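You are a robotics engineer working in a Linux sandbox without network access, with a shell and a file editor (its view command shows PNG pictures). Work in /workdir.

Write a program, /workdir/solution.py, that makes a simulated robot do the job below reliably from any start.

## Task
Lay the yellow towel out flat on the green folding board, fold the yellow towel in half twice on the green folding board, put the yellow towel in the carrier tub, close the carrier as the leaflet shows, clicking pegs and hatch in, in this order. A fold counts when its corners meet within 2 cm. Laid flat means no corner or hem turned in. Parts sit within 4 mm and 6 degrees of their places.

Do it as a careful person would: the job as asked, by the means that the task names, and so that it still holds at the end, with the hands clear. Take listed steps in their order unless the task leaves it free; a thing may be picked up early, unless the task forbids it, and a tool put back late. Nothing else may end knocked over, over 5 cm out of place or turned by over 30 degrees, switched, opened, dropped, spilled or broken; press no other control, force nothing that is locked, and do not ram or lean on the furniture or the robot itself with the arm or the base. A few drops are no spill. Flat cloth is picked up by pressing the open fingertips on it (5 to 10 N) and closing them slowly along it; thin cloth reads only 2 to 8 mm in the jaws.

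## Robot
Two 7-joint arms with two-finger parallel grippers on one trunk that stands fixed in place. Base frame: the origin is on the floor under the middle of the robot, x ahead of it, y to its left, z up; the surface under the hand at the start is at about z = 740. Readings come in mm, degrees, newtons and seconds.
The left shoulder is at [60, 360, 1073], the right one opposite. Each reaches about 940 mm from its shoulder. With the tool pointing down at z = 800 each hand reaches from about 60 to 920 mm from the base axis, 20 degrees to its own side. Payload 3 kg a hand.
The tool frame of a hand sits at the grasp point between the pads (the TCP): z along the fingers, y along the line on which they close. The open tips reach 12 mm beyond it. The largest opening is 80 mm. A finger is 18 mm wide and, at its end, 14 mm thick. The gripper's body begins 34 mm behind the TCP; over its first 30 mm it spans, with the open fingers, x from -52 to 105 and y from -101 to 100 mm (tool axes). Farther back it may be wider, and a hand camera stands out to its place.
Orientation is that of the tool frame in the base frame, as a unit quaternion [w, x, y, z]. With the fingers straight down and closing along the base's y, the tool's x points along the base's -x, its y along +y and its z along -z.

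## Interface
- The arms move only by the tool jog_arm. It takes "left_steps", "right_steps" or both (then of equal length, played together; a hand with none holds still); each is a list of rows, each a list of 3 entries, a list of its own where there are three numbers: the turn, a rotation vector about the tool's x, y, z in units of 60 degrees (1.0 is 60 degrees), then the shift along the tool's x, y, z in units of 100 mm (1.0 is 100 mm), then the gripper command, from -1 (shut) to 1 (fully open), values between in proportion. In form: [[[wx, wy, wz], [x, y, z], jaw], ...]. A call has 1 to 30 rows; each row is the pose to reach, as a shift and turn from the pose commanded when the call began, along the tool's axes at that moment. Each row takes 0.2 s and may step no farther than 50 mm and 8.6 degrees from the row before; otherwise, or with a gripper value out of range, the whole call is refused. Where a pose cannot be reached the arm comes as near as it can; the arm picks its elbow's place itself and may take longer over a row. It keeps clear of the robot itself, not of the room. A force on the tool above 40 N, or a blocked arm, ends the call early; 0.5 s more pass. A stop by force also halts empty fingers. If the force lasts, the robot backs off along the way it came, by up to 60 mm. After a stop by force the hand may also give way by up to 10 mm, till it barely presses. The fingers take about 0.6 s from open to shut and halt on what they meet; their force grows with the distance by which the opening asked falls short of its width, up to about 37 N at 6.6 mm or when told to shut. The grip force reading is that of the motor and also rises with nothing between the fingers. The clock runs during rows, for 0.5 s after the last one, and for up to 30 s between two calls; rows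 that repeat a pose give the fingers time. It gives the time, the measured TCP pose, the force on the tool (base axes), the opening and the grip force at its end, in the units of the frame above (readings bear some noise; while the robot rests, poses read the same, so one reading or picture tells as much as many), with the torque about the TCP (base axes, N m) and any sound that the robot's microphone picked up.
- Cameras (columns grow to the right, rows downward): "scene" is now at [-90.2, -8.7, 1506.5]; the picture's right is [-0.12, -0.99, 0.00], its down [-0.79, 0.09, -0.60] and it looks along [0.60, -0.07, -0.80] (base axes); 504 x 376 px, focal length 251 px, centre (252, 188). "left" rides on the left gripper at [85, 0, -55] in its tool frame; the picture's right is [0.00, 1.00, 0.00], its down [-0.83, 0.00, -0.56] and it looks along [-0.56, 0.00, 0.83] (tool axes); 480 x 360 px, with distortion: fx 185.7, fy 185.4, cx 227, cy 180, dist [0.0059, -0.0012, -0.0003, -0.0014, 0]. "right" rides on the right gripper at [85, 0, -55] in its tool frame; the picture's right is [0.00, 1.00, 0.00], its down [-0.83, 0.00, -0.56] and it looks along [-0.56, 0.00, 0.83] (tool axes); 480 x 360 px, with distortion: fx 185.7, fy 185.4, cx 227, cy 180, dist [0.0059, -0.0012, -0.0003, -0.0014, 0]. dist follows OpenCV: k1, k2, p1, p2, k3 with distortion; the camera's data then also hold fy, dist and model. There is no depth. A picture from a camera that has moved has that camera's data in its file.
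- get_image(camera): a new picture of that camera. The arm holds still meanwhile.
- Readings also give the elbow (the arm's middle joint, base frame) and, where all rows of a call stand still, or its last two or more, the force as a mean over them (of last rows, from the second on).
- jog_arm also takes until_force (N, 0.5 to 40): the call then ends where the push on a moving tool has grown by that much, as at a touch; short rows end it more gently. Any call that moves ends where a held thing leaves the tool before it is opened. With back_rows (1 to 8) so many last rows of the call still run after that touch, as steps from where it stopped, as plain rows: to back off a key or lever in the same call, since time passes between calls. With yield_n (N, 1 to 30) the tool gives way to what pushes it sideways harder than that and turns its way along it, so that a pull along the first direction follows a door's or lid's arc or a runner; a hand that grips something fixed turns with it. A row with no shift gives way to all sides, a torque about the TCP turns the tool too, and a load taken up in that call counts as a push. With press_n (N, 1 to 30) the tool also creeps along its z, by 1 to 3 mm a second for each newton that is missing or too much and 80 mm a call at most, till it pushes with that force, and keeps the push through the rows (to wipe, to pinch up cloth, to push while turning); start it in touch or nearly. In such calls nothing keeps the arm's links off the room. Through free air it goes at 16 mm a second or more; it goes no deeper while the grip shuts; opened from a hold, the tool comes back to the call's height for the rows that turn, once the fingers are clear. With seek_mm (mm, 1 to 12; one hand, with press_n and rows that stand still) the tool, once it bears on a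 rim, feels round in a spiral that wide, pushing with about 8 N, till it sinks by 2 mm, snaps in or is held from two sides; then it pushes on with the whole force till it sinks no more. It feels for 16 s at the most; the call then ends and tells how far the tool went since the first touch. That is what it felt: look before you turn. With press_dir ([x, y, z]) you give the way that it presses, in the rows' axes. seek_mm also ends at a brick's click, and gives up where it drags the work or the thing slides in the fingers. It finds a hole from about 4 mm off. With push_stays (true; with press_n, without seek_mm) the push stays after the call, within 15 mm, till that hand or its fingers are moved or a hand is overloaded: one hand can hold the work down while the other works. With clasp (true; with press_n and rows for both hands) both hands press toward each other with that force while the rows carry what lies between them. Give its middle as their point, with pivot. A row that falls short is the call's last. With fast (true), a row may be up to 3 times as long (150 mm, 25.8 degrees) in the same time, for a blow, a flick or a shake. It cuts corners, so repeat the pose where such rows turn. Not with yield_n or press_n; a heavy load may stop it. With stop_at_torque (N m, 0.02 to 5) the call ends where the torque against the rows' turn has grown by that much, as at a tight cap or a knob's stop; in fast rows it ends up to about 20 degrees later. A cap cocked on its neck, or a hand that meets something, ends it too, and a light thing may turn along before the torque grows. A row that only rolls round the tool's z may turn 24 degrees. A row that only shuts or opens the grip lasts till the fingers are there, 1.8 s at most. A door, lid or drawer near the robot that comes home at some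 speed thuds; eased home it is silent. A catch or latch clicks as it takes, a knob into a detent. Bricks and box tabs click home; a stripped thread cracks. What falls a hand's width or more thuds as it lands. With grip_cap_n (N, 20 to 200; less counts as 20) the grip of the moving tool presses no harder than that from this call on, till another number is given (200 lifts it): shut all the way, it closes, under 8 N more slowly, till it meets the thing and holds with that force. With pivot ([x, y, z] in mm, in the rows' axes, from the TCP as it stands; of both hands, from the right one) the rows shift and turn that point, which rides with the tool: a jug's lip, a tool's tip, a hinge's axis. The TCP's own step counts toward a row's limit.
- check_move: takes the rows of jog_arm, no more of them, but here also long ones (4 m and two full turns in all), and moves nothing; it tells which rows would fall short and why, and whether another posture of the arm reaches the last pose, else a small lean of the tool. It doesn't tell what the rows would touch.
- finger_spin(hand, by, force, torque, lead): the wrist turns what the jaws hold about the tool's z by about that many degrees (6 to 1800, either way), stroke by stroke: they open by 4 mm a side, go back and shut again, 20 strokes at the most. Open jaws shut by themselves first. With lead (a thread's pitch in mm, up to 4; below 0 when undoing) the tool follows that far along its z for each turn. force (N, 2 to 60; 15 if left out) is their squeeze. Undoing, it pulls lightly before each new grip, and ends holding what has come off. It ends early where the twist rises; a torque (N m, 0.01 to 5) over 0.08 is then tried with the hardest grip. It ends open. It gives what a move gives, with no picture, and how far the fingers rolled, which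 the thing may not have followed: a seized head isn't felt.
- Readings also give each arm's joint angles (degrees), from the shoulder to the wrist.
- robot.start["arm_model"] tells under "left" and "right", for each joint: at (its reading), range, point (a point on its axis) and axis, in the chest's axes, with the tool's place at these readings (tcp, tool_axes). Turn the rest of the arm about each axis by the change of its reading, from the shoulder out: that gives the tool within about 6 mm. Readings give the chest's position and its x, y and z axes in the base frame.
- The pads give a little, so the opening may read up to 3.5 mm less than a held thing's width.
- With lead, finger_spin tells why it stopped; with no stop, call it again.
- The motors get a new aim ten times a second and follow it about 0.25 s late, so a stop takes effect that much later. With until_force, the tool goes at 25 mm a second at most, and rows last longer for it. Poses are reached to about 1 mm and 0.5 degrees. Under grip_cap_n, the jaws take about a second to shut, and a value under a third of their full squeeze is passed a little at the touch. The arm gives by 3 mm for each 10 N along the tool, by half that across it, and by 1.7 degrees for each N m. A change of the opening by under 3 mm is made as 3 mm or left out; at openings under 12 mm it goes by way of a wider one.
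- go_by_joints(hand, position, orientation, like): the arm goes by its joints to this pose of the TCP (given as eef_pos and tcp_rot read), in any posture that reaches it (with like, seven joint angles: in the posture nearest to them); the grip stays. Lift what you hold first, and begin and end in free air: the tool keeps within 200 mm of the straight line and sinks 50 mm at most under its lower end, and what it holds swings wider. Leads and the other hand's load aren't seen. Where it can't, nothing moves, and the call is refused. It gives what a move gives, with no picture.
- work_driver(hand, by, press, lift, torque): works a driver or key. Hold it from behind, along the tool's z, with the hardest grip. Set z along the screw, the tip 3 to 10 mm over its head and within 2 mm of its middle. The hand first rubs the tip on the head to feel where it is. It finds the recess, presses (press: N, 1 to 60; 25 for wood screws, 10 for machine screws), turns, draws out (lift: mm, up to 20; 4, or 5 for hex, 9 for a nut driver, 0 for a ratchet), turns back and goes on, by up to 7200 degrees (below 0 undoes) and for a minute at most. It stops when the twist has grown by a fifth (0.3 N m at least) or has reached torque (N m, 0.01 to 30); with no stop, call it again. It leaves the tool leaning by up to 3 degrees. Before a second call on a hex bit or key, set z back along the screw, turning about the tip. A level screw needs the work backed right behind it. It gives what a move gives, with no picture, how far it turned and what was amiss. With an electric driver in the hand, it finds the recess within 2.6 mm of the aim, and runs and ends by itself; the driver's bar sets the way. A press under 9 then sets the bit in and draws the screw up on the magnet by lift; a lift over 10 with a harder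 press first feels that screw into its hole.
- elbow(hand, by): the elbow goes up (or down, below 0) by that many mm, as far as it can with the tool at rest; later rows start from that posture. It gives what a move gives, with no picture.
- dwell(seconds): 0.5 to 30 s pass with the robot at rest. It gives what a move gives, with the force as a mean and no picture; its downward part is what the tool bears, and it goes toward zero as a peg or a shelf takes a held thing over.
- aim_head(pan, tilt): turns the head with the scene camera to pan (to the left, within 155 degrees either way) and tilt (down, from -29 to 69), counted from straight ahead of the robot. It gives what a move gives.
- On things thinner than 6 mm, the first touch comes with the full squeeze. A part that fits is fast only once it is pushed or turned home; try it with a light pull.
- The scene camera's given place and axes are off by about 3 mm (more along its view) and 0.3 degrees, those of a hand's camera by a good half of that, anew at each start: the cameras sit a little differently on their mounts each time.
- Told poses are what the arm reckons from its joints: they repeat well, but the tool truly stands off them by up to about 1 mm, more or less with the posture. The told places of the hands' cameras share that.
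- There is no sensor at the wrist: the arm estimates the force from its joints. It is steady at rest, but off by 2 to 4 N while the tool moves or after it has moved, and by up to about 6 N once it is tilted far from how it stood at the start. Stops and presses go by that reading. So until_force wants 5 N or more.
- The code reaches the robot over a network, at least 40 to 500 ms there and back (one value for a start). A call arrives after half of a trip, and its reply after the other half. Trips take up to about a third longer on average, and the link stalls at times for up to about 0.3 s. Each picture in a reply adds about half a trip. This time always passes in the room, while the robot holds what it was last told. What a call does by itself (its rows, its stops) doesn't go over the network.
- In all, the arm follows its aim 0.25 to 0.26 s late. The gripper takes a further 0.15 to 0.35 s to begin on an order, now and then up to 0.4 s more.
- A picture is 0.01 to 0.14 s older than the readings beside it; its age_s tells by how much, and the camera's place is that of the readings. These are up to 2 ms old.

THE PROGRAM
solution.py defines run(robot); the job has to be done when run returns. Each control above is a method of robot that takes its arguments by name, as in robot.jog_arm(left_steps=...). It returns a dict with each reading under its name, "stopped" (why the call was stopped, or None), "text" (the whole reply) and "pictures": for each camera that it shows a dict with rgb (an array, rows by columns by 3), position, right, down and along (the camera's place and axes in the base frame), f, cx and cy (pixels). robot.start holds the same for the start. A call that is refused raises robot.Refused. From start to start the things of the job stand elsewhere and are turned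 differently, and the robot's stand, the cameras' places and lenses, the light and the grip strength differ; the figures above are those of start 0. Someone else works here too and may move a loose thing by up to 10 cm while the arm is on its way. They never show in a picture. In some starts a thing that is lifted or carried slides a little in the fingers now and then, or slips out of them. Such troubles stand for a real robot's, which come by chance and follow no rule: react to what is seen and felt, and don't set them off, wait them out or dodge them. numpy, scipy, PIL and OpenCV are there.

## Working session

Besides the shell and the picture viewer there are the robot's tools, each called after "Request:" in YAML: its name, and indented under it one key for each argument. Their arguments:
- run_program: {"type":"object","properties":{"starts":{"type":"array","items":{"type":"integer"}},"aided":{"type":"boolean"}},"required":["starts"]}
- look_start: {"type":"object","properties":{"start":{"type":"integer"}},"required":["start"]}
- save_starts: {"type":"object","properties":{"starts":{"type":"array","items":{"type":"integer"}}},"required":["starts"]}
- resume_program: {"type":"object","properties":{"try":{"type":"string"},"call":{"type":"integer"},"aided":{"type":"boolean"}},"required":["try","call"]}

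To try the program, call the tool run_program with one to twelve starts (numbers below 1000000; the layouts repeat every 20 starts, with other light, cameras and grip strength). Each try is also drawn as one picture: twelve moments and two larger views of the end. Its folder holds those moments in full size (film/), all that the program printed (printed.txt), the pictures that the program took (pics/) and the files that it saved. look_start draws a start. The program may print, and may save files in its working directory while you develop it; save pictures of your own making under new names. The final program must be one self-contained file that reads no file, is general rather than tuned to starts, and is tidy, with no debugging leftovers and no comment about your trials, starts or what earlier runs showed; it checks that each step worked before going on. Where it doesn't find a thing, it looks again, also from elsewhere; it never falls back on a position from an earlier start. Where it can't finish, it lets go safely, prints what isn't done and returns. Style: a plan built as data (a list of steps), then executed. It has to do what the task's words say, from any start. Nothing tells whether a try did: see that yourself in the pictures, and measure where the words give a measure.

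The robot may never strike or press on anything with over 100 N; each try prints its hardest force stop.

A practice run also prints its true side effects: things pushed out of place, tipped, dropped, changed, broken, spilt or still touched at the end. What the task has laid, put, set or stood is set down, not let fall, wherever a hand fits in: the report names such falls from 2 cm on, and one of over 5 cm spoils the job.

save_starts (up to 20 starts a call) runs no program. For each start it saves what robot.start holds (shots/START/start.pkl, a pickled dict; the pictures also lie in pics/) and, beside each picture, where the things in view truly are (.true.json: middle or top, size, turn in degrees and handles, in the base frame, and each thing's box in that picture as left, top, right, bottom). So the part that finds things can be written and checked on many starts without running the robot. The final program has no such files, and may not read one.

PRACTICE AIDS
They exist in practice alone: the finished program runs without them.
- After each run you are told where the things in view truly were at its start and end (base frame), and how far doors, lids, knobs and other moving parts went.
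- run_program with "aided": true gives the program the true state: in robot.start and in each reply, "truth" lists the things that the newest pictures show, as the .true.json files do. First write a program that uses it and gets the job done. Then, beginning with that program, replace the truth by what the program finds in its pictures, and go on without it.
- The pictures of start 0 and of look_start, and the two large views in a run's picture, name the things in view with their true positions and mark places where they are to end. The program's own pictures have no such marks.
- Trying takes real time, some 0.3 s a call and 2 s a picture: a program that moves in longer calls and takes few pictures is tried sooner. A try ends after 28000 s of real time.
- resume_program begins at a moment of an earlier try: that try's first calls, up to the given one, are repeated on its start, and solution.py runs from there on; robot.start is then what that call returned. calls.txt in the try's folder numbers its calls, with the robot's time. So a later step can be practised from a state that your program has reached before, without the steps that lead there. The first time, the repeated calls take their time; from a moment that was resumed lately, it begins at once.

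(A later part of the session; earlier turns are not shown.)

```bash
cd /workdir/dev; cat p0_head.py p1_geometry.py p2_camera.py p3_arm.py p4_robot.py
```

```text
"""Fold the towel twice, lay it in the tub and close the carrier as the leaflet shows.

Lengths are in mm, angles in degrees, forces in newtons; poses are 4 x 4 frames.
"""
import collections
import itertools

import cv2
import numpy as np
from scipy.optimize import least_squares, minimize
from scipy.spatial.transform import Rotation

X, Y, Z = np.eye(3)
LEFT, RIGHT = HANDS = ('left', 'right')
SIDE = {LEFT: 1, RIGHT: -1}
OTHER = {LEFT: RIGHT, RIGHT: LEFT}

# The robot.
TIP = 12.0
OPEN = 80.0
CAMERA_AT = np.array([85.0, 0.0, -55.0])
CAMERA_LEAN = 34.2
PAD_MIDDLE = (0.4, 5.0, 1.9)
ELBOW_RANGE = (32.0, 166.0)
JOINT_ROOM = 22.0
OTHER_SHOULDER_ROOM = 275.0
POSTURES = ((0, 15, 0, 120, 0, 50, -45), (45, 25, -55, 120, 25, 50, -45), (-45, 25, 55, 120, -25, 50, -45),
            (-45, 10, 55, 155, 140, -10, -130), (25, 10, -45, 158, -125, -10, 90),
            (-60, 8, 50, 160, -140, 0, -60), (60, 8, -50, 160, 140, 0, -100))
CRUISE = 900.0

# The large things: each frame lies in the middle of the underside, with x along the table's depth once in place.
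TABLE = 740.0
BOARD_TOP = TABLE + 16
PLATE = 73.0
SEAT = 53.0
SHEET = (420.0, 300.0)
SHEET_LEAN = 28.0

# The small parts are turned bodies, as (z, radius); each frame lies in the middle of what the jaws take.
PROFILES = {
    'peg': ((-26.5, 2.5), (-24.5, 4), (-8.5, 4), (-8.5, 10), (8.5, 10)),
    'hatch': ((-19.5, 23), (-11, 23), (-11, 28), (-8, 28), (-8, 10), (8, 10)),
    'bottle': ((-60, 3), (-43, 3), (-43, 13), (-32, 13), (-32, 17), (32, 17)),
}
RADII = {'peg': 10.0, 'hatch': 10.0, 'bottle': 17.0}

# Boxes that hold each thing, by two corners.
SHAPES = {
    'board': [((-150, -205, 0), (150, 205, 16))],
    'tub': [((-128, -98, 0), (128, 98, 62)), ((-159, -16, 38), (159, 16, 53))],
    'cover': [((-128, -98, 0), (128, 98, PLATE)), ((-132, -102, 0), (132, 102, 13)),
              ((-159, -16, 0), (159, 16, 8.5)), ((-7, -35, PLATE), (7, 35, 110))],
    'leaflet': [((0, -210, -45), (300, 210, 1)), ((140, -210, -90), (300, 210, 0))],
    'peg-block': [((-50, -28, 0), (50, 28, 22))],
    'bottle-block': [((-70, -32, 0), (70, 32, 22)), ((-52, -18, 0), (52, 18, 34))],
    'peg': [((-10, -10, -8.5), (10, 10, 8.5)), ((-4, -4, -26.5), (4, 4, 0))],
    'hatch': [((-26, -26, -19.5), (26, 26, -8)), ((-10, -10, -8), (10, 10, 8))],
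    'bottle': [((-17, -17, -43), (17, 17, 32)), ((-4, -4, -60), (4, 4, 0))],
}

# Colours as log(red / green), log(blue / green) under white light.
COLOURS = {'red': (1.0, -0.7), 'blue': (-0.62, 0.33), 'lime': (-0.66, -0.72), 'green': (-0.39, -0.13),
           'wood': (0.2, -0.42), 'yellow': (0.28, -1.2), 'pale': (-0.115, 0.07)}


class Trouble(Exception):
    """A try at a step did not work."""


# ---------------------------------------------------------------- geometry

def unit(vector):
    vector = np.asarray(vector, float)
    return vector / np.linalg.norm(vector, axis=-1, keepdims=True)


def turn(axis, degrees):
    return Rotation.from_rotvec(unit(axis) * np.radians(degrees)).as_matrix()


def heading(vector):
    return np.degrees(np.arctan2(vector[1], vector[0]))


def toward(degrees):
    return np.array([np.cos(np.radians(degrees)), np.sin(np.radians(degrees)), 0.0])


def wrap(degrees, period=360):
    return (degrees + period / 2) % period - period / 2


def at_height(point, z):
    return np.array([point[0], point[1], z], float)


def span(a, b):
    """Level distance between two points."""
    return float(np.hypot(a[0] - b[0], a[1] - b[1]))


def tool(yaw=0.0, pitch=0.0, roll=0.0):
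    """Fingers down with the camera behind them, facing yaw; pitch points them forward."""
    return turn(Z, yaw) @ turn(Y, -pitch) @ turn(X, roll) @ np.diag([-1.0, 1.0, -1.0])


def frame(position, rotation=np.eye(3)):
    pose = np.eye(4)
    pose[:3, :3], pose[:3, 3] = rotation, position
    return pose


def level(x, y, z, yaw):
    return frame([x, y, z], turn(Z, yaw))


def shifted(pose, by):
    return frame(pose[:3, 3] + by, pose[:3, :3])


def backed(pose, distance):
    return shifted(pose, -distance * pose[:3, 2])


def carry(pose, points):
    """Points of a frame, in the frame above it."""
    return np.asarray(points, float) @ pose[:3, :3].T + pose[:3, 3]


def rotation_vectors(matrices):
    """Axis times angle, in radians, for many rotations."""
    axes = (matrices - matrices.transpose(0, 2, 1))[:, [2, 0, 1], [1, 2, 0]]
    sines = np.linalg.norm(axes, axis=1) + 1e-12
    return axes * (np.arctan2(sines, np.trace(matrices, axis1=1, axis2=2) - 1) / sines)[:, None]


def angle_between(a, b):
    return np.degrees(Rotation.from_matrix(a[:3, :3].T @ b[:3, :3]).magnitude())


def blend(a, b, share):
    swing = Rotation.from_matrix(a[:3, :3].T @ b[:3, :3]).as_rotvec()
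    return frame(a[:3, 3] + (b[:3, 3] - a[:3, 3]) * share,
                 a[:3, :3] @ Rotation.from_rotvec(swing * share).as_matrix())


def lattice(*values):
    return np.array(list(itertools.product(*values)), float)


def kind_of(name):
    return name.split()[0]


# ---------------------------------------------------------------- pictures

class Picture:
    """One picture with its camera, white-balanced, and with the hand's own parts masked."""

    def __init__(self, raw, white=None, hand=None, opening=OPEN):
        self.position = np.array(raw['position'], float)
        self.axes = unit([raw['right'], raw['down'], raw['along']])
        self.lens = np.array([[raw['f'], 0, raw['cx']], [0, raw.get('fy', raw['f']), raw['cy']], [0, 0, 1]], float)
        self.distortion = np.array(raw.get('dist', np.zeros(5)), float)
        self.hand, self.opening = hand, opening
        self.rgb = np.asarray(raw['rgb'], np.float32) + 4
        self.seen = np.ones(self.rgb.shape[:2], bool)
        self.white = self.table_tint() if white is None else white
        self.rgb /= self.white.astype(np.float32)
        self.light = self.rgb.mean(2)
        soft = np.log(cv2.GaussianBlur(self.rgb, (0, 0), 0.7))
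        self.chroma = np.dstack([soft[..., 0] - soft[..., 1], soft[..., 2] - soft[..., 1]])

    def project(self, points):
        local = (np.asarray(points, float) - self.position) @ self.axes.T
        x, y = np.moveaxis(np.clip(local[..., :2] / np.maximum(local[..., 2:], 1), -3, 3), -1, 0)
        k1, k2, p1, p2, _ = self.distortion
        square = x * x + y * y
        radial = 1 + square * (k1 + square * k2)
        bent = np.stack([x * radial + 2 * p1 * x * y + p2 * (square + 2 * x * x),
                         y * radial + 2 * p2 * x * y + p1 * (square + 2 * y * y)], -1)
        return bent * np.diag(self.lens)[:2] + self.lens[:2, 2]

    def rays(self, pixels):
        flat = cv2.undistortPoints(np.asarray(pixels, float).reshape(-1, 1, 2), self.lens, self.distortion)[:, 0]
        return flat @ self.axes[:2] + self.axes[2]

    def on_level(self, pixels, z):
        rays = self.rays(pixels)
        return self.position + rays * (z - self.position[2]) / np.minimum(rays[:, 2:], -1e-3)

    def sample(self, layer, points):
        """A layer's values at a two-dimensional array of points; NaN where they are not seen."""
        pixels = self.project(points).astype(np.float32)
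        return cv2.remap(np.where(self.seen, layer, np.nan).astype(np.float32), pixels[..., 0], pixels[..., 1],
                         cv2.INTER_LINEAR, borderValue=np.nan)

    def table_tint(self):
        """The colour cast, from the grey table."""
        spots = lattice(np.arange(300, 860, 8), np.arange(-560, 560, 8), [TABLE])[None]
        colours = np.stack([self.sample(self.rgb[..., band], spots)[0] for band in range(3)], 1)
        colours = colours[(colours.min(1) > 50) & (colours.max(1) < 256)]
        tints, tint = np.log(colours / colours[:, 1:2]), np.zeros(3)
        for radius in (0.45, 0.25, 0.12, 0.07):
            near = tints[np.linalg.norm(tints - tint, axis=1) < radius]
            tint = np.median(near, 0) if len(near) else tint
        return np.exp(tint)

    def colour(self, name):
        """How fully each pixel has one of the things' colours: 0 for grey and other hues, about 1 for it."""
        sample = np.array(COLOURS[name])
        along = self.chroma @ sample / (sample @ sample)
        across = np.abs(self.chroma @ [-sample[1], sample[0]]) / (sample @ sample)
        return np.where(across < 0.1 + 0.28 * along, along, 0).clip(0, None)

    def mix(self, *weights):
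        return self.rgb @ np.array(weights, np.float32)

    def cover_up(self, points, grow):
        """The pixels within the outline of some points."""
        mask = np.zeros(self.seen.shape, np.uint8)
        cv2.fillConvexPoly(mask, cv2.convexHull(self.project(points).round().astype(np.int32)), 1)
        return cv2.dilate(mask, np.ones((2 * grow + 1,) * 2, np.uint8)) > 0

    def mask_hand(self):
        half = self.opening / 2
        parts = [lattice([-15, 15], [-102, 102], [-34, -50])]
        for side in (-1, 1):
            parts.append(lattice([-9, 9], side * (half + np.array([0, 14])), [-6, TIP]))
            parts.append(np.vstack([lattice([-10, 10], side * (half + np.array([6, 15])), [-3]),
                                    lattice([-12, 12], side * (half + np.array([8, 27])), [-24, -34])]))
        for part in parts:
            self.seen &= ~self.cover_up(carry(self.hand, part), 3)

    def place_by_pads(self):
        """Where in the tool frame the camera sits, by the two black finger pads; None if they are unclear."""
        system, target = np.zeros((3, 3)), np.zeros(3)
        for side in (-1, 1):
            pad = np.array(PAD_MIDDLE) * [1, side, 1] + [0, side * self.opening / 2, 0]
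            u, v = self.project(carry(self.hand, pad)).round().astype(int)
            patch = self.light[v - 36:v + 37, u - 30:u + 31]
            black = np.median(patch[30:43, 24:37])
            _, labels = cv2.connectedComponents((patch < black + 22).astype(np.uint8))
            blob = cv2.morphologyEx((labels == labels[36, 30]).astype(np.uint8), cv2.MORPH_CLOSE, np.ones((7, 7)))
            rim = cv2.dilate(blob, np.ones((7, 7))) > cv2.dilate(blob, np.ones((5, 5)))
            if not 900 < blob.sum() < 1500 or np.percentile(patch[rim], 10) < black + 32:
                return None
            around = cv2.blur(patch * rim, (13, 13)) / np.maximum(cv2.blur(rim.astype(np.float32), (13, 13)), 1e-3)
            weight = np.clip((around - patch) / np.maximum(around - black, 1), 0, 1) * cv2.dilate(blob, np.ones((5, 5)))
            moments = cv2.moments(np.maximum(weight, cv2.erode(blob, np.ones((5, 5)))).astype(np.float32))
            middle = [u - 30 + moments['m10'] / moments['m00'], v - 36 + moments['m01'] / moments['m00']]
            ray = unit(self.rays(middle)[0] @ self.hand[:3, :3])
            system += np.eye(3) - np.outer(ray, ray)
            target += pad - ray * (ray @ pad)
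        return np.linalg.solve(system, target)

    def patches(self, mask, z, lengths, widths):
        """Patches of a mask laid on a level, within ranges of size, as frames with x along them; largest first."""
        count, labels = cv2.connectedComponents((mask & self.seen).astype(np.uint8))
        found = []
        for label in 1 + np.flatnonzero(np.bincount(labels.ravel(), minlength=count)[1:] >= 4):
            points = self.on_level(np.argwhere(labels == label)[:, ::-1], z)
            (x, y), (length, width), yaw = cv2.minAreaRect(points[:, :2].astype(np.float32))
            if length < width:
                length, width, yaw = width, length, yaw + 90
            pixel = np.linalg.norm([x, y, z] - self.position) / self.lens[0, 0]
            if (lengths[0] < length + pixel < lengths[1] and widths[0] < width + pixel < widths[1]
                    and 230 < x < 1100 and abs(y) < 750):
                found.append((len(points) * pixel ** 2, level(x, y, z, wrap(yaw, 180))))
        return [pose for _, pose in sorted(found, key=lambda patch: -patch[0])]


def rectangle(half_x, half_y, z, pitch, middle=(0, 0), corner=0.0, outward=1):
    """Points along a rectangle's sides, each with its normal: rows of x, y, z, nx, ny, nz."""
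    rows = []
    for normal, depth, half in ((X, half_x, half_y), (-X, half_x, half_y), (Y, half_y, half_x), (-Y, half_y, half_x)):
        count = max(int(2 * (half - corner) / pitch), 1)
        for along in ((np.arange(count) + 0.5) / count * 2 - 1) * max(half - corner, 0):
            rows.append([*(normal * depth + np.cross(Z, normal) * along + [*middle, z]), *(outward * normal)])
    return np.array(rows)


def circle(x, radius, z, count, outward=1):
    normals = np.array([toward(angle) for angle in np.arange(count) * 360 / count])
    return np.hstack([normals * radius + [x, 0, z], outward * normals])


def fit_edges(picture, layer, edges, pose, reaches, free=(0, 1, 5), wall=0.0):
    """Move a pose till the model's edges lie where the layer falls most steeply along their normals.

    free picks from the shifts along and the turns about the base's axes. Where a wall of that height faces
    the camera, its foot counts as the edge. Gives the pose and the share of the edges in view that agree.
    """
    agree = 0.0
    for reach in reaches:
        points, normals = carry(pose, edges[:, :3]), edges[:, 3:] @ pose[:3, :3].T
        points -= np.outer(((points - picture.position) * normals).sum(1) < 0, wall * pose[:3, 2])
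        sight = points - picture.position
        pixel = np.median(sight @ picture.axes[2]) / picture.lens[0, 0]
        steps = np.arange(-reach - pixel, reach + 1.2 * pixel, pixel / 3)
        profiles = picture.sample(layer, points[:, None] + steps[None, :, None] * normals[:, None])
        used = np.isfinite(profiles).all(1)
        if used.sum() < max(8, len(edges) / 10):
            return pose, 0.0
        points, normals, sight = points[used], normals[used], sight[used]
        fall = profiles[used, :-4] - profiles[used, 4:]
        strength = fall.max(1)
        near = np.abs(np.arange(fall.shape[1]) - fall.argmax(1)[:, None]) <= 6
        peak = np.clip(fall - strength[:, None] / 2, 0, None) * near + 1e-9
        offsets = peak @ steps[2:-2] / peak.sum(1)
        weights = np.clip(strength / max(np.percentile(strength, 70), 1e-6), 0.02, 1)
        lean = normals - np.outer((normals * sight).sum(1) / (sight @ pose[:3, 2]), pose[:3, 2])
        effect = np.hstack([lean, np.cross(points - pose[:3, 3], lean) / 100])[:, list(free)]
        change, miss = np.zeros(len(free)), offsets
        for width in np.geomspace(reach, 0.6 * pixel, 6):
            trust = weights / (1 + (miss / width) ** 2) ** 2
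            change = np.linalg.solve(effect.T * trust @ effect + 0.02 * np.eye(len(free)), effect.T * trust @ offsets)
            miss = offsets - effect @ change
        twist = np.zeros(6)
        twist[list(free)] = change
        pose = frame(pose[:3, 3] + twist[:3], Rotation.from_rotvec(twist[3:] / 100).as_matrix() @ pose[:3, :3])
        agree = float(np.mean((np.abs(miss) < pixel) & (weights > 0.25)))
    return pose, agree


def fit_shape(picture, mask, profile, place, guesses, steps):
< truncated lines 328-416 >
...ing = poses[:, :3, :3] @ reached[:, :3, :3].transpose(0, 2, 1)
            error = np.hstack([(poses[:, :3, 3] - reached[:, :3, 3]) / 200, rotation_vectors(swing)])
            levers = np.cross(axes, reached[:, None, :3, 3] - points) / 200
            jacobian = np.concatenate([levers, axes], 2).transpose(0, 2, 1)
            ease = np.zeros_like(angles)
            if not free_roll and count < rounds - 3:
                ease = np.clip(-2.0 * self.strain(angles)[1], -0.15, 0.15)
            rest = error[..., None] - jacobian @ ease[..., None]
            gram = jacobian @ jacobian.transpose(0, 2, 1) + 0.004 * np.eye(6)
            step = ease + (jacobian.transpose(0, 2, 1) @ np.linalg.solve(gram, rest))[..., 0]
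            step /= np.maximum(1, np.abs(step).max(1, keepdims=True) / 0.6)
            angles = np.clip(angles + np.degrees(step), low, high)
        apart = np.linalg.norm(points[:, 4] - self.points[1] * [1, -1, 1], axis=1) - OTHER_SHOULDER_ROOM
        reaches = (np.linalg.norm(error, axis=1) < 0.004) & (apart > 0)
        return angles, np.where(reaches, self.strain(angles)[0] + np.clip(1 - apart / 25, 0, 1) ** 2, np.inf)

    def solve(self, poses):
        """The easiest posture for each pose, and its strain (infinite out of reach)."""
        poses = np.asarray(poses)
        out = poses[:, :3, 3] - self.points[0]
        facing = np.degrees(np.arctan2(out[:, 1], out[:, 0])) * np.sign(self.axes[0, 2])
        seeds = np.concatenate([np.array(seed, float) + np.outer(facing, np.eye(7)[0]) for seed in POSTURES])
        targets = np.concatenate([poses] * len(POSTURES))
        angles, _ = self.refine(targets, seeds, 8, free_roll=True)
        middle = (self.low[6] + self.high[6]) / 2
        angles[:, 6] = middle + wrap(angles[:, 6] - middle)
        angles, strain = self.refine(targets, angles, 20)
        best = strain.reshape(len(POSTURES), -1).argmin(0) * len(poses) + np.arange(len(poses))
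        return angles[best], strain[best]

    def links(self, angles):
        """Tool poses, and balls (x, y, z, radius) that hold the forearm and the wrist."""
        poses, points, _ = self.forward(angles)
        shares = np.linspace(0, 1, 6)[None, :, None]
        centres = points[:, 3, None] * (1 - shares) + points[:, 4, None] * shares
        return poses, np.concatenate([centres, np.full((len(angles), 6, 1), 68.0)], 2)


def hand_balls(opening, margin=0.0):
    """The hand as balls (x, y, z, radius) in the tool frame; the fingertips get no margin."""
    half = opening / 2
    tips = [lattice([-8, 8], side * (half + np.array([1, 13])), [0, 11], [1]) for side in (-1, 1)]
    parts = [lattice([-11, 11], side * (half + np.array([out - 10, out])), [z], [1])
             for side in (-1, 1) for out, z in ((21, -12), (29, -24))]
    parts += [lattice([-14, 14], np.linspace(-92, 92, 15), [-40], [6]),
              lattice([-14, 14], np.linspace(-96, 96, 9), [-56], [8]),
              lattice([-22, 22], np.linspace(-90, 90, 7), [-80, -100], [11]),
              lattice([-49, -31], [-12, 12], [-48, -63, -78], [4]),
              lattice([0], [0], [-125, -160, -200], [50]),
              lattice([0], [0], [-240], [55])]
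    parts += [lattice([x], [-11, 11], [z], [3]) for x, z in ((93, -50), (76, -62), (108, -68), (92, -80), (52, -82))]
    return np.vstack([np.vstack(tips), np.vstack(parts) + [0, 0, 0, margin]])


def box(pose, low, high):
    """An obstacle from two corners in a thing's frame: the way into its axes, and its half sizes."""
    low, high = np.array(low, float), np.array(high, float)
    return np.linalg.inv(pose @ frame((low + high) / 2)), (high - low) / 2


def clearance(balls, boxes):
    """Least distance from each set of balls to the boxes."""
    least = np.full(len(balls), np.inf)
    centres = balls[..., :3].reshape(-1, 3).T
    for inward, half in boxes:
        beyond = np.abs(inward[:3, :3] @ centres + inward[:3, 3:]) - half[:, None]
        distance = np.sqrt((np.maximum(beyond, 0) ** 2).sum(0)) + np.minimum(beyond.max(0), 0)
        least = np.minimum(least, (distance.reshape(balls.shape[:2]) - balls[..., 3]).min(1))
    return least


def posed(balls, poses):
    """Balls of the tool frame in the base frame, for each tool pose."""
    poses = np.asarray(poses)
    centres = balls[:, :3] @ poses[:, :3, :3].transpose(0, 2, 1) + poses[:, None, :3, 3]
    return np.concatenate([centres, np.broadcast_to(balls[:, 3:], centres.shape[:2] + (1,))], 2)


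# ---------------------------------------------------------------- moving

class Hands:
    """The two arms, moved in absolute poses and kept clear of the known things."""

    def __init__(self, robot):
        self.robot = robot
        self.reading = robot.start
        chest = frame(self.reading['chest position'], np.array(self.reading['chest axes'], float).T)
        self.arms = {hand: Arm(self.reading['arm_model'][hand], chest) for hand in HANDS}
        self.grip = {hand: OPEN for hand in HANDS}
        self.load = {hand: np.empty((0, 4)) for hand in HANDS}
        self.things = {}
        self.clicked = False

    def pose(self, hand):
        w, x, y, z = self.reading[hand + '_tcp_rot']
        return frame(self.reading[hand + '_eef_pos'], Rotation.from_quat([x, y, z, w]).as_matrix())

    def angles(self, hand):
        return np.array(self.reading[hand + '_joint angles'], float)

    def opening(self, hand):
        return self.reading[hand + '_opening']

    def force(self, hand):
        return np.array(self.reading[hand + '_contact_force'], float)

    def free(self):
        return [hand for hand in HANDS if not len(self.load[hand])]

    def obstacles(self, without=()):
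        boxes = [box(frame([0, 0, TABLE]), (230, -1500, -100), (1500, 1500, 0))]
        for name, pose in self.things.items():
            if name not in without:
                boxes += [box(pose, *corners) for corners in SHAPES[kind_of(name)]]
        return boxes

    def room(self, hand, angles, opening, without=(), load=None, margin=0.0):
        """Least distance of arm, hand and load from the obstacles, for each posture."""
        poses, links = self.arms[hand].links(angles)
        balls = np.vstack([hand_balls(opening, margin), self.load[hand] if load is None else load])
        return clearance(np.concatenate([posed(balls, poses), links], 1), self.obstacles(without))

    def rate(self, hand, courses, opening, without=()):
        """How awkward and how tight each course of poses is for the empty hand, and the posture to begin it in."""
        courses = np.asarray(courses)
        first, costs = self.arms[hand].solve(courses[:, 0])
        angles, room = first, np.inf
        for poses in courses.transpose(1, 0, 2, 3):
            angles, strain = self.arms[hand].refine(poses, angles)
            costs = np.maximum(costs, strain)
            room = np.minimum(room, self.room(hand, angles, opening, without, np.empty((0, 4)), 16))
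        return costs + np.where(room < -14.5, np.inf, np.clip(-room, 0, None) ** 2 / 100), first

    def choose(self, hands, courses, opening, prices=0.0):
        """The best of some courses: the hand, the course's number and the posture to begin it in."""
        rated = {hand: self.rate(hand, courses, opening) for hand in hands}
        cost, hand, number = min((cost, hand, number) for hand in hands
                                 for number, cost in enumerate(rated[hand][0] + prices))
        if cost > 1.5: log('CHOOSE', hand, number, cost)
        if not np.isfinite(cost):
            raise Trouble(f'there is no room to work at {courses[0][0][:3, 3].round()}')
        return hand, number, rated[hand][1][number]

    def follow(self, paths, **options):
        """Play rows of (pose, opening) for one or both hands; tells why it stopped, if it did."""
        count = len(next(iter(paths.values())))
        origins = {hand: self.pose(hand) for hand in paths}
        for first in range(0, count, 30):
            steps = {}
            for hand, path in paths.items():
                rows = path[first:first + 30]
                local = np.linalg.inv(origins[hand]) @ np.array([pose for pose, _ in rows])
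                turns = np.degrees(Rotation.from_matrix(local[:, :3, :3]).as_rotvec()) / 60
                steps[hand + '_steps'] = [[spin.tolist(), (pose[:3, 3] / 100).tolist(), 2 * float(opening) / OPEN - 1]
                                          for spin, pose, (_, opening) in zip(turns, local, rows)]
                origins[hand], self.grip[hand] = rows[-1]
            self.reading = self.robot.jog_arm(**steps, **options)
            self.clicked |= any(sound in str(self.reading.get('heard')) for sound in ('snap', 'click'))
            if self.reading['stopped']:
                return self.reading['stopped']
        return None

    def through(self, ways, step=40.0, opening=None, hold=0, **options):
        """Go along straight lines through lists of poses, the hands keeping pace."""
        here = {hand: self.pose(hand) for hand in ways}
        paths = {hand: [] for hand in ways}
        for goals in zip(*ways.values()):
            legs = list(zip(ways, goals))
            count = int(max(max(np.linalg.norm(goal[:3, 3] - here[hand][:3, 3]) / step,
                                angle_between(here[hand], goal) / 8) for hand, goal in legs)) + 1
            for hand, goal in legs:
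                grip = self.grip[hand] if opening is None else opening
                paths[hand] += [(blend(here[hand], goal, (row + 1) / count), grip) for row in range(count)]
                here[hand] = goal
        return self.follow({hand: path + path[-1:] * hold for hand, path in paths.items()}, **options)

    def move(self, hand, *poses, **options):
        """Go through the poses; being stopped on the way is trouble."""
        stopped = self.through({hand: poses}, **options)
        if stopped:
            raise Trouble(f'the {hand} hand was {stopped}')

    def jaws(self, hands, *openings, **options):
        return self.follow({hand: [(self.pose(hand), opening) for opening in openings] for hand in hands}, **options)

    def swing(self, hand, pose, angles):
        """Go by the joints to a pose in a given posture."""
        x, y, z, w = Rotation.from_matrix(pose[:3, :3]).as_quat()
        self.reading = self.robot.go_by_joints(hand=hand, position=pose[:3, 3].tolist(),
                                               orientation=[w, x, y, z], like=angles.tolist())
        if self.reading['stopped']:
            raise Trouble(f"the {hand} hand was {self.reading['stopped']}")

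    def route(self, hand, goal, angles):
        """Where to leave and where to arrive so that the swing between them is clear, or None."""
        arm, options = self.arms[hand], []
        ends = []
        for pose, posture in ((self.pose(hand), self.angles(hand)), (goal, angles)):
            lifts = np.arange(0, max(1100 - pose[2, 3], 1), 35.0)
            poses = np.array([shifted(pose, lift * Z) for lift in lifts])
            postures, strain = arm.refine(poses, np.tile(posture, (len(lifts), 1)), 6)
            postures[0], strain[0] = posture, 0
            room = self.room(hand, postures, self.grip[hand])
            fine = np.logical_and.accumulate(np.isfinite(strain) & (room >= min(room[0], 5) - 2))
            price = lifts + 4 * np.clip(CRUISE - poses[:, 2, 3], 0, None)
            ends.append(list(zip(price[fine], poses[fine], postures[fine])))
        for (up, leave, first), (down, arrive, last) in itertools.product(*ends):
            options.append((up + down, leave, first, arrive, last))
        for _, leave, first, arrive, last in sorted(options, key=lambda option: option[0]):
            path = np.linspace(first, last, 24)
            room = self.room(hand, path, self.grip[hand])
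            need = np.minimum(30, np.minimum(room[0] + 6 * np.arange(24), room[-1] + 6 * np.arange(24)[::-1]) - 2)
            if (room >= np.maximum(need, 4)).all():
                return leave, arrive, last
        return None

    def rest_pose(self, hand):
        return frame([160, 960 * SIDE[hand], 1080], tool(80 * SIDE[hand]))

    def park(self, hand):
        if np.linalg.norm(self.pose(hand)[:3, 3] - self.rest_pose(hand)[:3, 3]) > 20:
            self.travel(hand, self.rest_pose(hand), alone=False)

    def travel(self, hand, goal, angles=None, opening=None, alone=True, detour=True):
        """Go through free air to a pose: up, across by the joints, and down."""
        if alone:
            self.park(OTHER[hand])
        if opening is not None and abs(opening - self.grip[hand]) > 1:
            self.jaws([hand], opening)
        if angles is None:
            (angles,), (strain,) = self.arms[hand].solve([goal])
            if not np.isfinite(strain):
                raise Trouble(f'the {hand} hand cannot reach {goal[:3, 3].round()}')
        route = self.route(hand, goal, angles)
        if route:
            leave, arrive, last = route
            if leave[2, 3] > self.pose(hand)[2, 3] + 1:
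                self.move(hand, leave)
            try:
                self.swing(hand, arrive, last)
                if arrive[2, 3] > goal[2, 3] + 1:
                    self.move(hand, goal, step=30)
                return
            except self.robot.Refused:
                pass
        if not detour:
            raise Trouble(f'the {hand} hand finds no way to {goal[:3, 3].round()}')
        self.travel(hand, frame([520, 300 * SIDE[hand], 1060], tool(0)), alone=False, detour=False)
        self.travel(hand, goal, angles, alone=False, detour=False)

    def viewpoint(self, target, distance, hands=HANDS, slant=0.0, without=(), yaws=range(-180, 180, 30)):
        """The hand, pose and posture that best show the target from that far, near that slant."""
        choices = lattice(yaws, (0, 17, CAMERA_LEAN, 50))
        poses, eyes = [], []
        for facing, lean in choices:
            rotation = tool(facing, lean - CAMERA_LEAN)
            eyes.append(target - distance * tool(facing, lean)[:, 2])
            poses.append(frame(eyes[-1] - rotation @ CAMERA_AT, rotation))
        sight = target + np.linspace(0.25, 1, 12)[None, :, None] * (np.array(eyes) - target)[:, None]
        hidden = clearance(np.dstack([sight, np.full(sight.shape[:2], 15.0)]), self.obstacles(without)[1:]) < 0
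        price = np.abs(choices[:, 0]) / 150 + np.abs(choices[:, 1] - slant) / 30 + 5 * hidden
        best = []
        for hand in hands:
            angles, strain = self.arms[hand].solve(poses)
            cost = price + strain + np.where(self.room(hand, angles, OPEN) < 20, np.inf, 0)
            cost += span(self.pose(hand)[:3, 3], target) / 1500
            best.append((cost.min(), hand, poses[cost.argmin()], angles[cost.argmin()]))
        cost, hand, pose, angles = min(best, key=lambda choice: choice[0])
        if not np.isfinite(cost):
            raise Trouble(f'no hand can look at {np.round(target)}')
        return hand, pose, angles
```

```bash
cd /workdir/dev; sed -n 170,216p p2_camera.py; sed -n 1,48p p3_arm.py; cat p5_find.py
```

```text
def fit_shape(picture, mask, profile, place, guesses, steps):
    """Fit a turned body, given as (z, radius) along its axis, to a soft mask.

    place makes its pose from some numbers, which are tried from each guess. Gives the pose and the overlap.
    """
    ring = np.array([toward(angle) for angle in range(0, 360, 18)])
    rings = np.array([ring * radius + z * Z for z, radius in profile])
    pixels = np.vstack([picture.project(carry(place(guess), rings)).reshape(-1, 2) for guess in guesses])
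    slack = 4 + 0.15 * np.ptp(pixels, axis=0).max()
    low, high = (pixels.min(0) - slack).astype(int), (pixels.max(0) + slack).astype(int)
    if (high - low).max() > 400:
        return place(guesses[0]), 0.0
    seen, observed = (cv2.warpAffine(layer.astype(np.float32), np.hstack([np.eye(2), -low[:, None]]), (high - low).tolist())
                      for layer in (picture.seen, mask * picture.seen))
    seen = seen > 0
    if not observed.any():
        return place(guesses[0]), 0.0
    zoom = int(np.clip(200 / (high - low).max(), 2, 6))

    def draw(numbers):
        outline = ((picture.project(carry(place(numbers), rings)) - low + 0.5) * zoom - 0.5) * 16
        canvas = np.zeros(np.array(seen.shape) * zoom, np.uint8)
        for pair in zip(outline, outline[1:]):
            cv2.fillConvexPoly(canvas, cv2.convexHull(np.vstack(pair).astype(np.int32)), 255, shift=4)
        small = cv2.resize(canvas, seen.shape[::-1], interpolation=cv2.INTER_AREA).astype(np.float32)
        return cv2.GaussianBlur(small / 255, (0, 0), 1.0)

    def misfit(numbers):
        return float((np.abs(draw(numbers) - observed) ** 2)[seen].sum())

    def descend(numbers, scale, rounds):
        simplex = np.vstack([numbers, numbers + np.diag(steps) * scale])
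        result = minimize(misfit, numbers, method='Nelder-Mead', options={'initial_simplex': simplex, 'maxfev': rounds})
        return result.fun, result.x

    starts = sorted((np.array(guess, float) for guess in guesses), key=misfit)[:3]
    _, best = min((descend(start, 1, 40) for start in starts), key=lambda result: result[0])
    _, best = descend(best, 0.3, 90)
    drawn = draw(best)
    shown = (drawn * seen).sum() / max(drawn.sum(), 1)
    near = seen & (cv2.dilate(drawn, np.ones((2 * int(slack / 2) + 1,) * 2)) > 0.3)
    overlap = np.minimum(drawn, observed)[near].sum() / max(np.maximum(drawn, observed)[near].sum(), 1)
    return place(best), float(overlap * shown ** 0.4)


# ---------------------------------------------------------------- arms and obstacles

class Arm:
    """Kinematics of one arm, for many postures at once."""

    def __init__(self, model, chest):
        self.zero = np.array(model['at'], float)
        self.low, self.high = np.array(model['range'], float).T
        self.low[3], self.high[3] = ELBOW_RANGE
        self.points = carry(chest, model['point'])
        self.axes = unit(model['axis']) @ chest[:3, :3].T
        axes = Rotation.from_matrix(np.array(model['tool_axes'], float).T).as_matrix()
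        self.tool = chest @ frame(model['tcp'], axes)

    def forward(self, angles):
        """Tool poses, and a point and the axis of each joint."""
        moved = np.tile(np.eye(4), (len(angles), 1, 1))
        points, axes = [], []
        for point, axis, angle in zip(self.points, self.axes, np.radians(angles - self.zero).T):
            points.append(moved[:, :3, :3] @ point + moved[:, :3, 3])
            axes.append(moved[:, :3, :3] @ axis)
            skew = np.cross(np.eye(3), axis)
            joint = np.tile(np.eye(4), (len(angles), 1, 1))
            joint[:, :3, :3] += (np.sin(angle)[:, None, None] * skew
                                 + (1 - np.cos(angle))[:, None, None] * (skew @ skew))
            joint[:, :3, 3] = point - joint[:, :3, :3] @ point
            moved = moved @ joint
        return moved @ self.tool, np.stack(points, 1), np.stack(axes, 1)

    def strain(self, angles):
        """How awkward postures are, and the slope of that."""
        under = np.clip(1 - (angles - self.low) / JOINT_ROOM, 0, None)
        over = np.clip(1 - (self.high - angles) / JOINT_ROOM, 0, None)
        twist = np.array([0, 0, 0.4, 0, 0.2, 0, 0]) / 90 ** 2
        cost = (2 * under ** 2 + 2 * over ** 2 + twist * angles ** 2).sum(1)
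        return cost, 4 * (over - under) / JOINT_ROOM + 2 * twist * angles

    def refine(self, poses, angles, rounds=12, free_roll=False):
        """Postures near the given ones that reach the poses, and their strain."""
        low, high = self.low + 1, self.high - 1
        if free_roll:
            low[6], high[6] = -np.inf, np.inf
        for count in range(rounds):
            reached, points, axes = self.forward(angles)
            swing = poses[:, :3, :3] @ reached[:, :3, :3].transpose(0, 2, 1)
            error = np.hstack([(poses[:, :3, 3] - reached[:, :3, 3]) / 200, rotation_vectors(swing)])
            levers = np.cross(axes, reached[:, None, :3, 3] - points) / 200
            jacobian = np.concatenate([levers, axes], 2).transpose(0, 2, 1)
# ---------------------------------------------------------------- finding the rigid things

def upright(pose, z, yaw=None):
    return level(pose[0, 3], pose[1, 3], z, heading(pose[:, 0]) if yaw is None else yaw)


def best_fit(fits, least):
    """The pose that fits best, if it fits well enough."""
    pose, score = max(fits, key=lambda fit: fit[1], default=(None, 0))
    LASTSCORE[0] = score
    return pose if score >= least else None
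LASTSCORE=[0]


def fit_closely(picture, layer, edges, guess, reaches, wall=0.0):
    """Fit on the guess's level; a hand camera then gets to set the height too, as its own is a little off."""
    pose, agree = fit_edges(picture, layer, edges, guess, reaches, wall=wall)
    if picture.hand is not None and agree > 0.2:
        closer, better = fit_edges(picture, layer, edges, pose, reaches[-1:] * 2, (0, 1, 2, 5), wall)
        if abs(closer[2, 3] - pose[2, 3]) < 10:
            return closer, better
    return pose, agree


def find_board(picture, known=()):
    green = picture.colour('green').clip(0, 0.8)
    mask = cv2.dilate(((green > 0.5) | (picture.colour('yellow') > 0.6)).astype(np.uint8), np.ones((3, 3))) > 0
    guesses = [*known, *(upright(patch, TABLE, wrap(heading(patch[:, 0]) + 90, 180))
                         for patch in picture.patches(mask, BOARD_TOP, (380, 600), (270, 450)))]
    edges = rectangle(150, 205, 16, 10, corner=10)
    return best_fit([fit_closely(picture, green, edges, guess, (40, 14, 6), 16) for guess in guesses], 0.5)


def find_tub(picture, known=()):
    patches = picture.patches(picture.colour('blue') > 0.5, TABLE + 40, (200, 450), (160, 330))
    guesses = [*known, *(upright(patch, TABLE) for patch in patches)]
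    edges = rectangle(128, 98, 62, 6, corner=8)
    edges = edges[np.abs(edges[:, 1]) > 24]
    return best_fit([fit_closely(picture, picture.mix(-1, 0, 1), edges, guess, (40, 14, 5), 62)
                     for guess in guesses], 0.5)


def find_cover(picture, known=()):
    """From the blue handle, then the two round holes, then the slots."""
    holes = np.vstack([circle(85, 13.25, PLATE, 18, -1), circle(-80, 24, PLATE, 30, -1)])
    slots = np.vstack([rectangle(28, 2, PLATE, 14, (x, side * y), outward=-1)
                       for x in (-75, 0, 75) for side in (-1, 1) for y in (48, 60, 72)])
    handle = rectangle(7, 35, 110, 4, corner=2)
    guesses, fits = list(known), []
    for z in {TABLE, *(pose[2, 3] for pose in known)}:
        for patch in picture.patches(picture.colour('blue') > 0.5, z + 100, (55, 130), (8, 70)):
            guess = upright(patch, z, heading(patch[:, 0]) + 90)
            guesses.append(fit_edges(picture, picture.mix(-1, 0, 1), handle, guess, (10, 5), wall=9)[0])
    for guess in guesses:
        for end in (guess, guess @ level(0, 0, 0, 180)):
            pose, agree = fit_edges(picture, picture.light, holes, end, (14, 6))
            if picture.hand is not None and agree > 0.3:
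                pose, agree = fit_closely(picture, picture.light, np.vstack([holes, slots]), pose, (3.5, 2.5))
            fits.append((pose, agree))
    return best_fit(fits, 0.6)


def find_leaflet(picture, known=()):
    """The sheet's frame, from the tub drawn for its first step and then from its outline."""
    width, height = SHEET
    edges = rectangle(height / 2, width / 2, 0, 12, middle=(height / 2, 0), corner=10)
    drawn = np.array([height / 2 + 45, 145, 0])
    lean = turn(Y, SHEET_LEAN - 90)
    patches = picture.patches(picture.colour('blue') > 0.6, TABLE + (lean @ drawn)[2], (55, 130), (40, 100))
    guesses = [*known, *(frame(patch[:3, 3] - lean @ drawn, lean) for patch in patches)]
    return best_fit([fit_edges(picture, picture.light, edges, guess, (25, 12, 8)) for guess in guesses], 0.5)


def find_block(picture, kind, known=()):
    _, (half_x, half_y, top) = SHAPES[kind][0]
    wood = picture.colour('wood')
    wood = np.where(wood < 1.9, wood, 0).clip(0, 0.8)
    if kind == 'bottle-block':
        wood = np.maximum(wood, picture.colour('lime').clip(0, 0.8))
    solid = cv2.morphologyEx((wood > 0.5).astype(np.uint8), cv2.MORPH_OPEN, np.ones((3, 3))) > 0
    patches = picture.patches(solid, TABLE + top / 2, (2 * half_x - 15, 2 * half_x + 22), (2 * half_y - 10, 105))
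    edges = rectangle(half_x, half_y, top, 6, corner=3)
    return best_fit([fit_edges(picture, wood, edges, guess, (12, 6), wall=top)
                     for guess in [*known, *(upright(patch, TABLE) for patch in patches)]], 0.6)


def part_masks(picture, kind):
    """Where a small part of that kind surely is, and from 0 to 1 how much of each pixel shows one."""
    if kind == 'peg':
        red = picture.colour('red') * (picture.chroma @ [1, 0.85] > 0)
        return (red > 0.42) & (picture.mix(1, -1, 0) > 32), np.clip((red - 0.1) / 0.75, 0, 1)
    green = np.clip((picture.colour('lime') - 0.2) / 0.55, 0, 1)
    if kind == 'hatch':
        return green > 0.6, green
    tint = cv2.GaussianBlur(picture.chroma, (0, 0), 0.6)
    pale = tint[..., 1] - tint[..., 0]
    pale -= np.median(pale[np.abs(pale) < 0.1])
    pale *= (pale < 0.55) & (tint[..., 1] > -0.04)
    both = np.maximum(np.clip((pale - 0.04) / 0.08, 0, 1), green).astype(np.float32)
    return pale > 0.1, cv2.morphologyEx(both, cv2.MORPH_CLOSE, np.ones((3, 3)))


def lying(x, y, z, yaw):
    """A turned body with its tip toward yaw and its x up."""
    return frame([x, y, z], turn(Z, yaw) @ turn(Y, -90))


def fit_part(picture, mask, kind, guess, turns=(0,)):
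    """Fit a lying or standing part on the level of the guess; a lying bottle must show its green cap."""
    x, y, z = guess[:3, 3]
    if abs(guess[2, 2]) > 0.7:
        profile = PROFILES[kind][-2:] if kind == 'bottle' else PROFILES[kind]
        return fit_shape(picture, mask, profile, lambda at: frame([*at, z], guess[:3, :3]), [(x, y)], (4, 4))
    guesses = [(x, y, heading(-guess[:, 2]) + by) for by in turns]
    profile = PROFILES[kind][2:] if kind == 'bottle' else PROFILES[kind]
    pose, overlap = fit_shape(picture, mask, profile, lambda at: lying(at[0], at[1], z, at[2]), guesses, (4, 4, 15))
    if kind == 'bottle':
        cap = picture.sample(picture.colour('lime'), carry(pose, [lattice([0, 6, 12], [-6, 0, 6], [-35, -38, -41])]))
        overlap -= 0.2 * np.clip(1 - np.nansum(cap) / cap.size / 0.4, 0, 1)
    return pose, overlap


def stances(kind, floor):
    """The ways in which a part can rest on a thing, as poses above its top."""
    if kind == 'hatch':
        return [frame([0, 0, 19.5])]
    if floor == kind + '-block':
        return [frame([0, 0, 8.5 if kind == 'peg' else 42])]
    return [lying(0, 0, RADII[kind], 0)] + [frame([0, 0, 8.5], turn(X, 180))] * (kind == 'peg')


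class Eyes:
    """The cameras, and the places of the things as they show them."""

    def __init__(self, robot, hands):
        self.robot, self.hands, self.things = robot, hands, hands.things
        self.white = {}
        self.mounts = {hand: [] for hand in HANDS}

    def take(self, camera):
        raw = self.robot.get_image(camera=camera)['pictures'][camera]
        held = (self.hands.pose(camera), self.hands.opening(camera)) if camera in HANDS else ()
        picture = Picture(raw, self.white.get(camera), *held)
        self.white[camera] = picture.white
        if held:
            mount = picture.place_by_pads() if picture.opening > OPEN - 1 else None
            if mount is not None:
                self.mounts[camera].append(mount)
            picture.mask_hand()
            if self.mounts[camera]:
                picture.position += picture.hand[:3, :3] @ (np.median(self.mounts[camera], 0) - CAMERA_AT)
        return picture

    def overviews(self, head):
        """Pictures of the whole table: from the head, then from the hands at more and more places."""
        if head:
            for hand in HANDS:
                self.hands.park(hand)
            yield self.take('scene')
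        for x, y, yaw in ((480, 230, 0), (620, 400, -30), (620, 60, 0), (420, 450, 0)):
            for hand in self.hands.free():
                rotation = tool(yaw * SIDE[hand], 20 - CAMERA_LEAN)
                self.hands.travel(hand, frame([x, y * SIDE[hand], 1120] - rotation @ CAMERA_AT, rotation), opening=OPEN)
                yield self.take(hand)

    def tops(self):
        """The heights of the level tops on which something may rest."""
        return {'table': TABLE, **{name: pose[2, 3] + SHAPES[name][0][1][2] for name, pose in self.things.items()
                                   if name in ('board', 'cover', 'peg-block', 'bottle-block')}}

    def floor(self, point):
        """The name of the highest top at a place."""
        over = [(z, name) for name, z in self.tops().items() if name == 'table'
                or (np.abs(carry(np.linalg.inv(self.things[name]), point)[:2]) < SHAPES[name][0][1][:2]).all()]
        return max(over)[1]

    def in_sight(self, picture, point, without):
        sight = point + np.outer(np.arange(15, 300, 8), unit(picture.position - point))
        return clearance(np.hstack([sight, np.zeros((len(sight), 1))])[None], self.hands.obstacles(without))[0] > -4

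    def find_part(self, picture, name, known):
        kind = kind_of(name)
        core, mask = part_masks(picture, kind)
        fits = [fit_part(picture, mask, kind, pose) for pose in known]
        sizes = {'peg': ((9, 55), (6, 42)), 'hatch': ((45, 90), (35, 75)), 'bottle': ((32, 135), (25, 70))}[kind]
        for floor, z in self.tops().items():
            for stance in stances(kind, floor):
                for patch in picture.patches(core, z + stance[2, 3], *sizes):
                    if self.floor(patch[:3, 3]) == floor and self.in_sight(picture, patch[:3, 3], [name]):
                        for end in (0, 180)[:1 + (abs(stance[2, 2]) < 0.7)]:
                            guess = patch @ frame([0, 0, 0], turn(Z, end) @ stance[:3, :3])
                            fits.append(fit_part(picture, mask, kind, guess, range(-75, 90, 25)))
        others = [pose for other, pose in self.things.items() if other != name and kind_of(other) == kind]
        fits = [(pose, overlap - 0.1 * (pose[2, 2] < -0.7) - 0.1 * any(span(pose[:3, 3], old[:3, 3]) > 40 for old in known))
                for pose, overlap in fits if all(span(pose[:3, 3], other[:3, 3]) > 18 for other in others)]
        return best_fit(fits, 0.45 if picture.hand is None else 0.55)

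    def find(self, picture, name):
        """Note a thing's place if the picture shows it."""
        known = [self.things[name]] if name in self.things else []
        seen = picture.seen
        if name != 'leaflet' and 'leaflet' in self.things:
            picture.seen = seen & ~picture.cover_up(carry(self.things['leaflet'], lattice([22, 300], [-205, 205], [0])), 0)
        if kind_of(name) in PROFILES:
            pose = self.find_part(picture, name, known)
        elif name == 'cover':
            pose = find_cover(picture, known)
        elif name.endswith('block'):
            pose = find_block(picture, name, known)
        else:
            pose = {'board': find_board, 'tub': find_tub, 'leaflet': find_leaflet}[name](picture, known)
        picture.seen = seen
        if pose is not None and name in ('board', 'tub', 'cover'):
            rests = [TABLE] if name != 'cover' else [TABLE, BOARD_TOP, TABLE + SEAT]
            rest = min(rests, key=lambda z: abs(z - pose[2, 3]))
            pose = upright(pose, rest) if abs(rest - pose[2, 3]) < 4 or name != 'cover' else pose
        if pose is not None:
            self.things[name] = pose
        return pose is not None

    def survey(self, needed, wanted=(), head=True):
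        """Look over the table till all that is needed has been seen."""
        missing = set(needed)
        for count, picture in enumerate(self.overviews(head)):
            for name in (*wanted, *needed):
                if (name in missing or name in wanted) and self.find(picture, name):
                    missing.discard(name)
            if not missing and (count >= 2 or not wanted):
                return
        raise Trouble(f"not to be seen: {', '.join(sorted(missing))}")

    def look(self, name, hands=None):
        """Look at a thing from close by, searching for it first if it is not where it was."""
        distance, height = {'board': (330, 16), 'tub': (230, 62), 'cover': (230, PLATE)}.get(name, (180, 0))
        for attempt in range(4):
            if name in self.things:
                before = self.things[name][:3, 3]
                hand, pose, angles = self.hands.viewpoint(before + height * Z, distance, hands or self.hands.free(),
                                                          slant=0 if height else 17, without=[name])
                self.hands.travel(hand, pose, angles, opening=OPEN)
                if self.find(self.take(hand), name):
                    if span(self.things[name][:3, 3], before) < 45:
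                        return self.things[name]
                    continue
            self.survey([name], head=attempt == 0)
        raise Trouble(f'the {name} cannot be made out')
```

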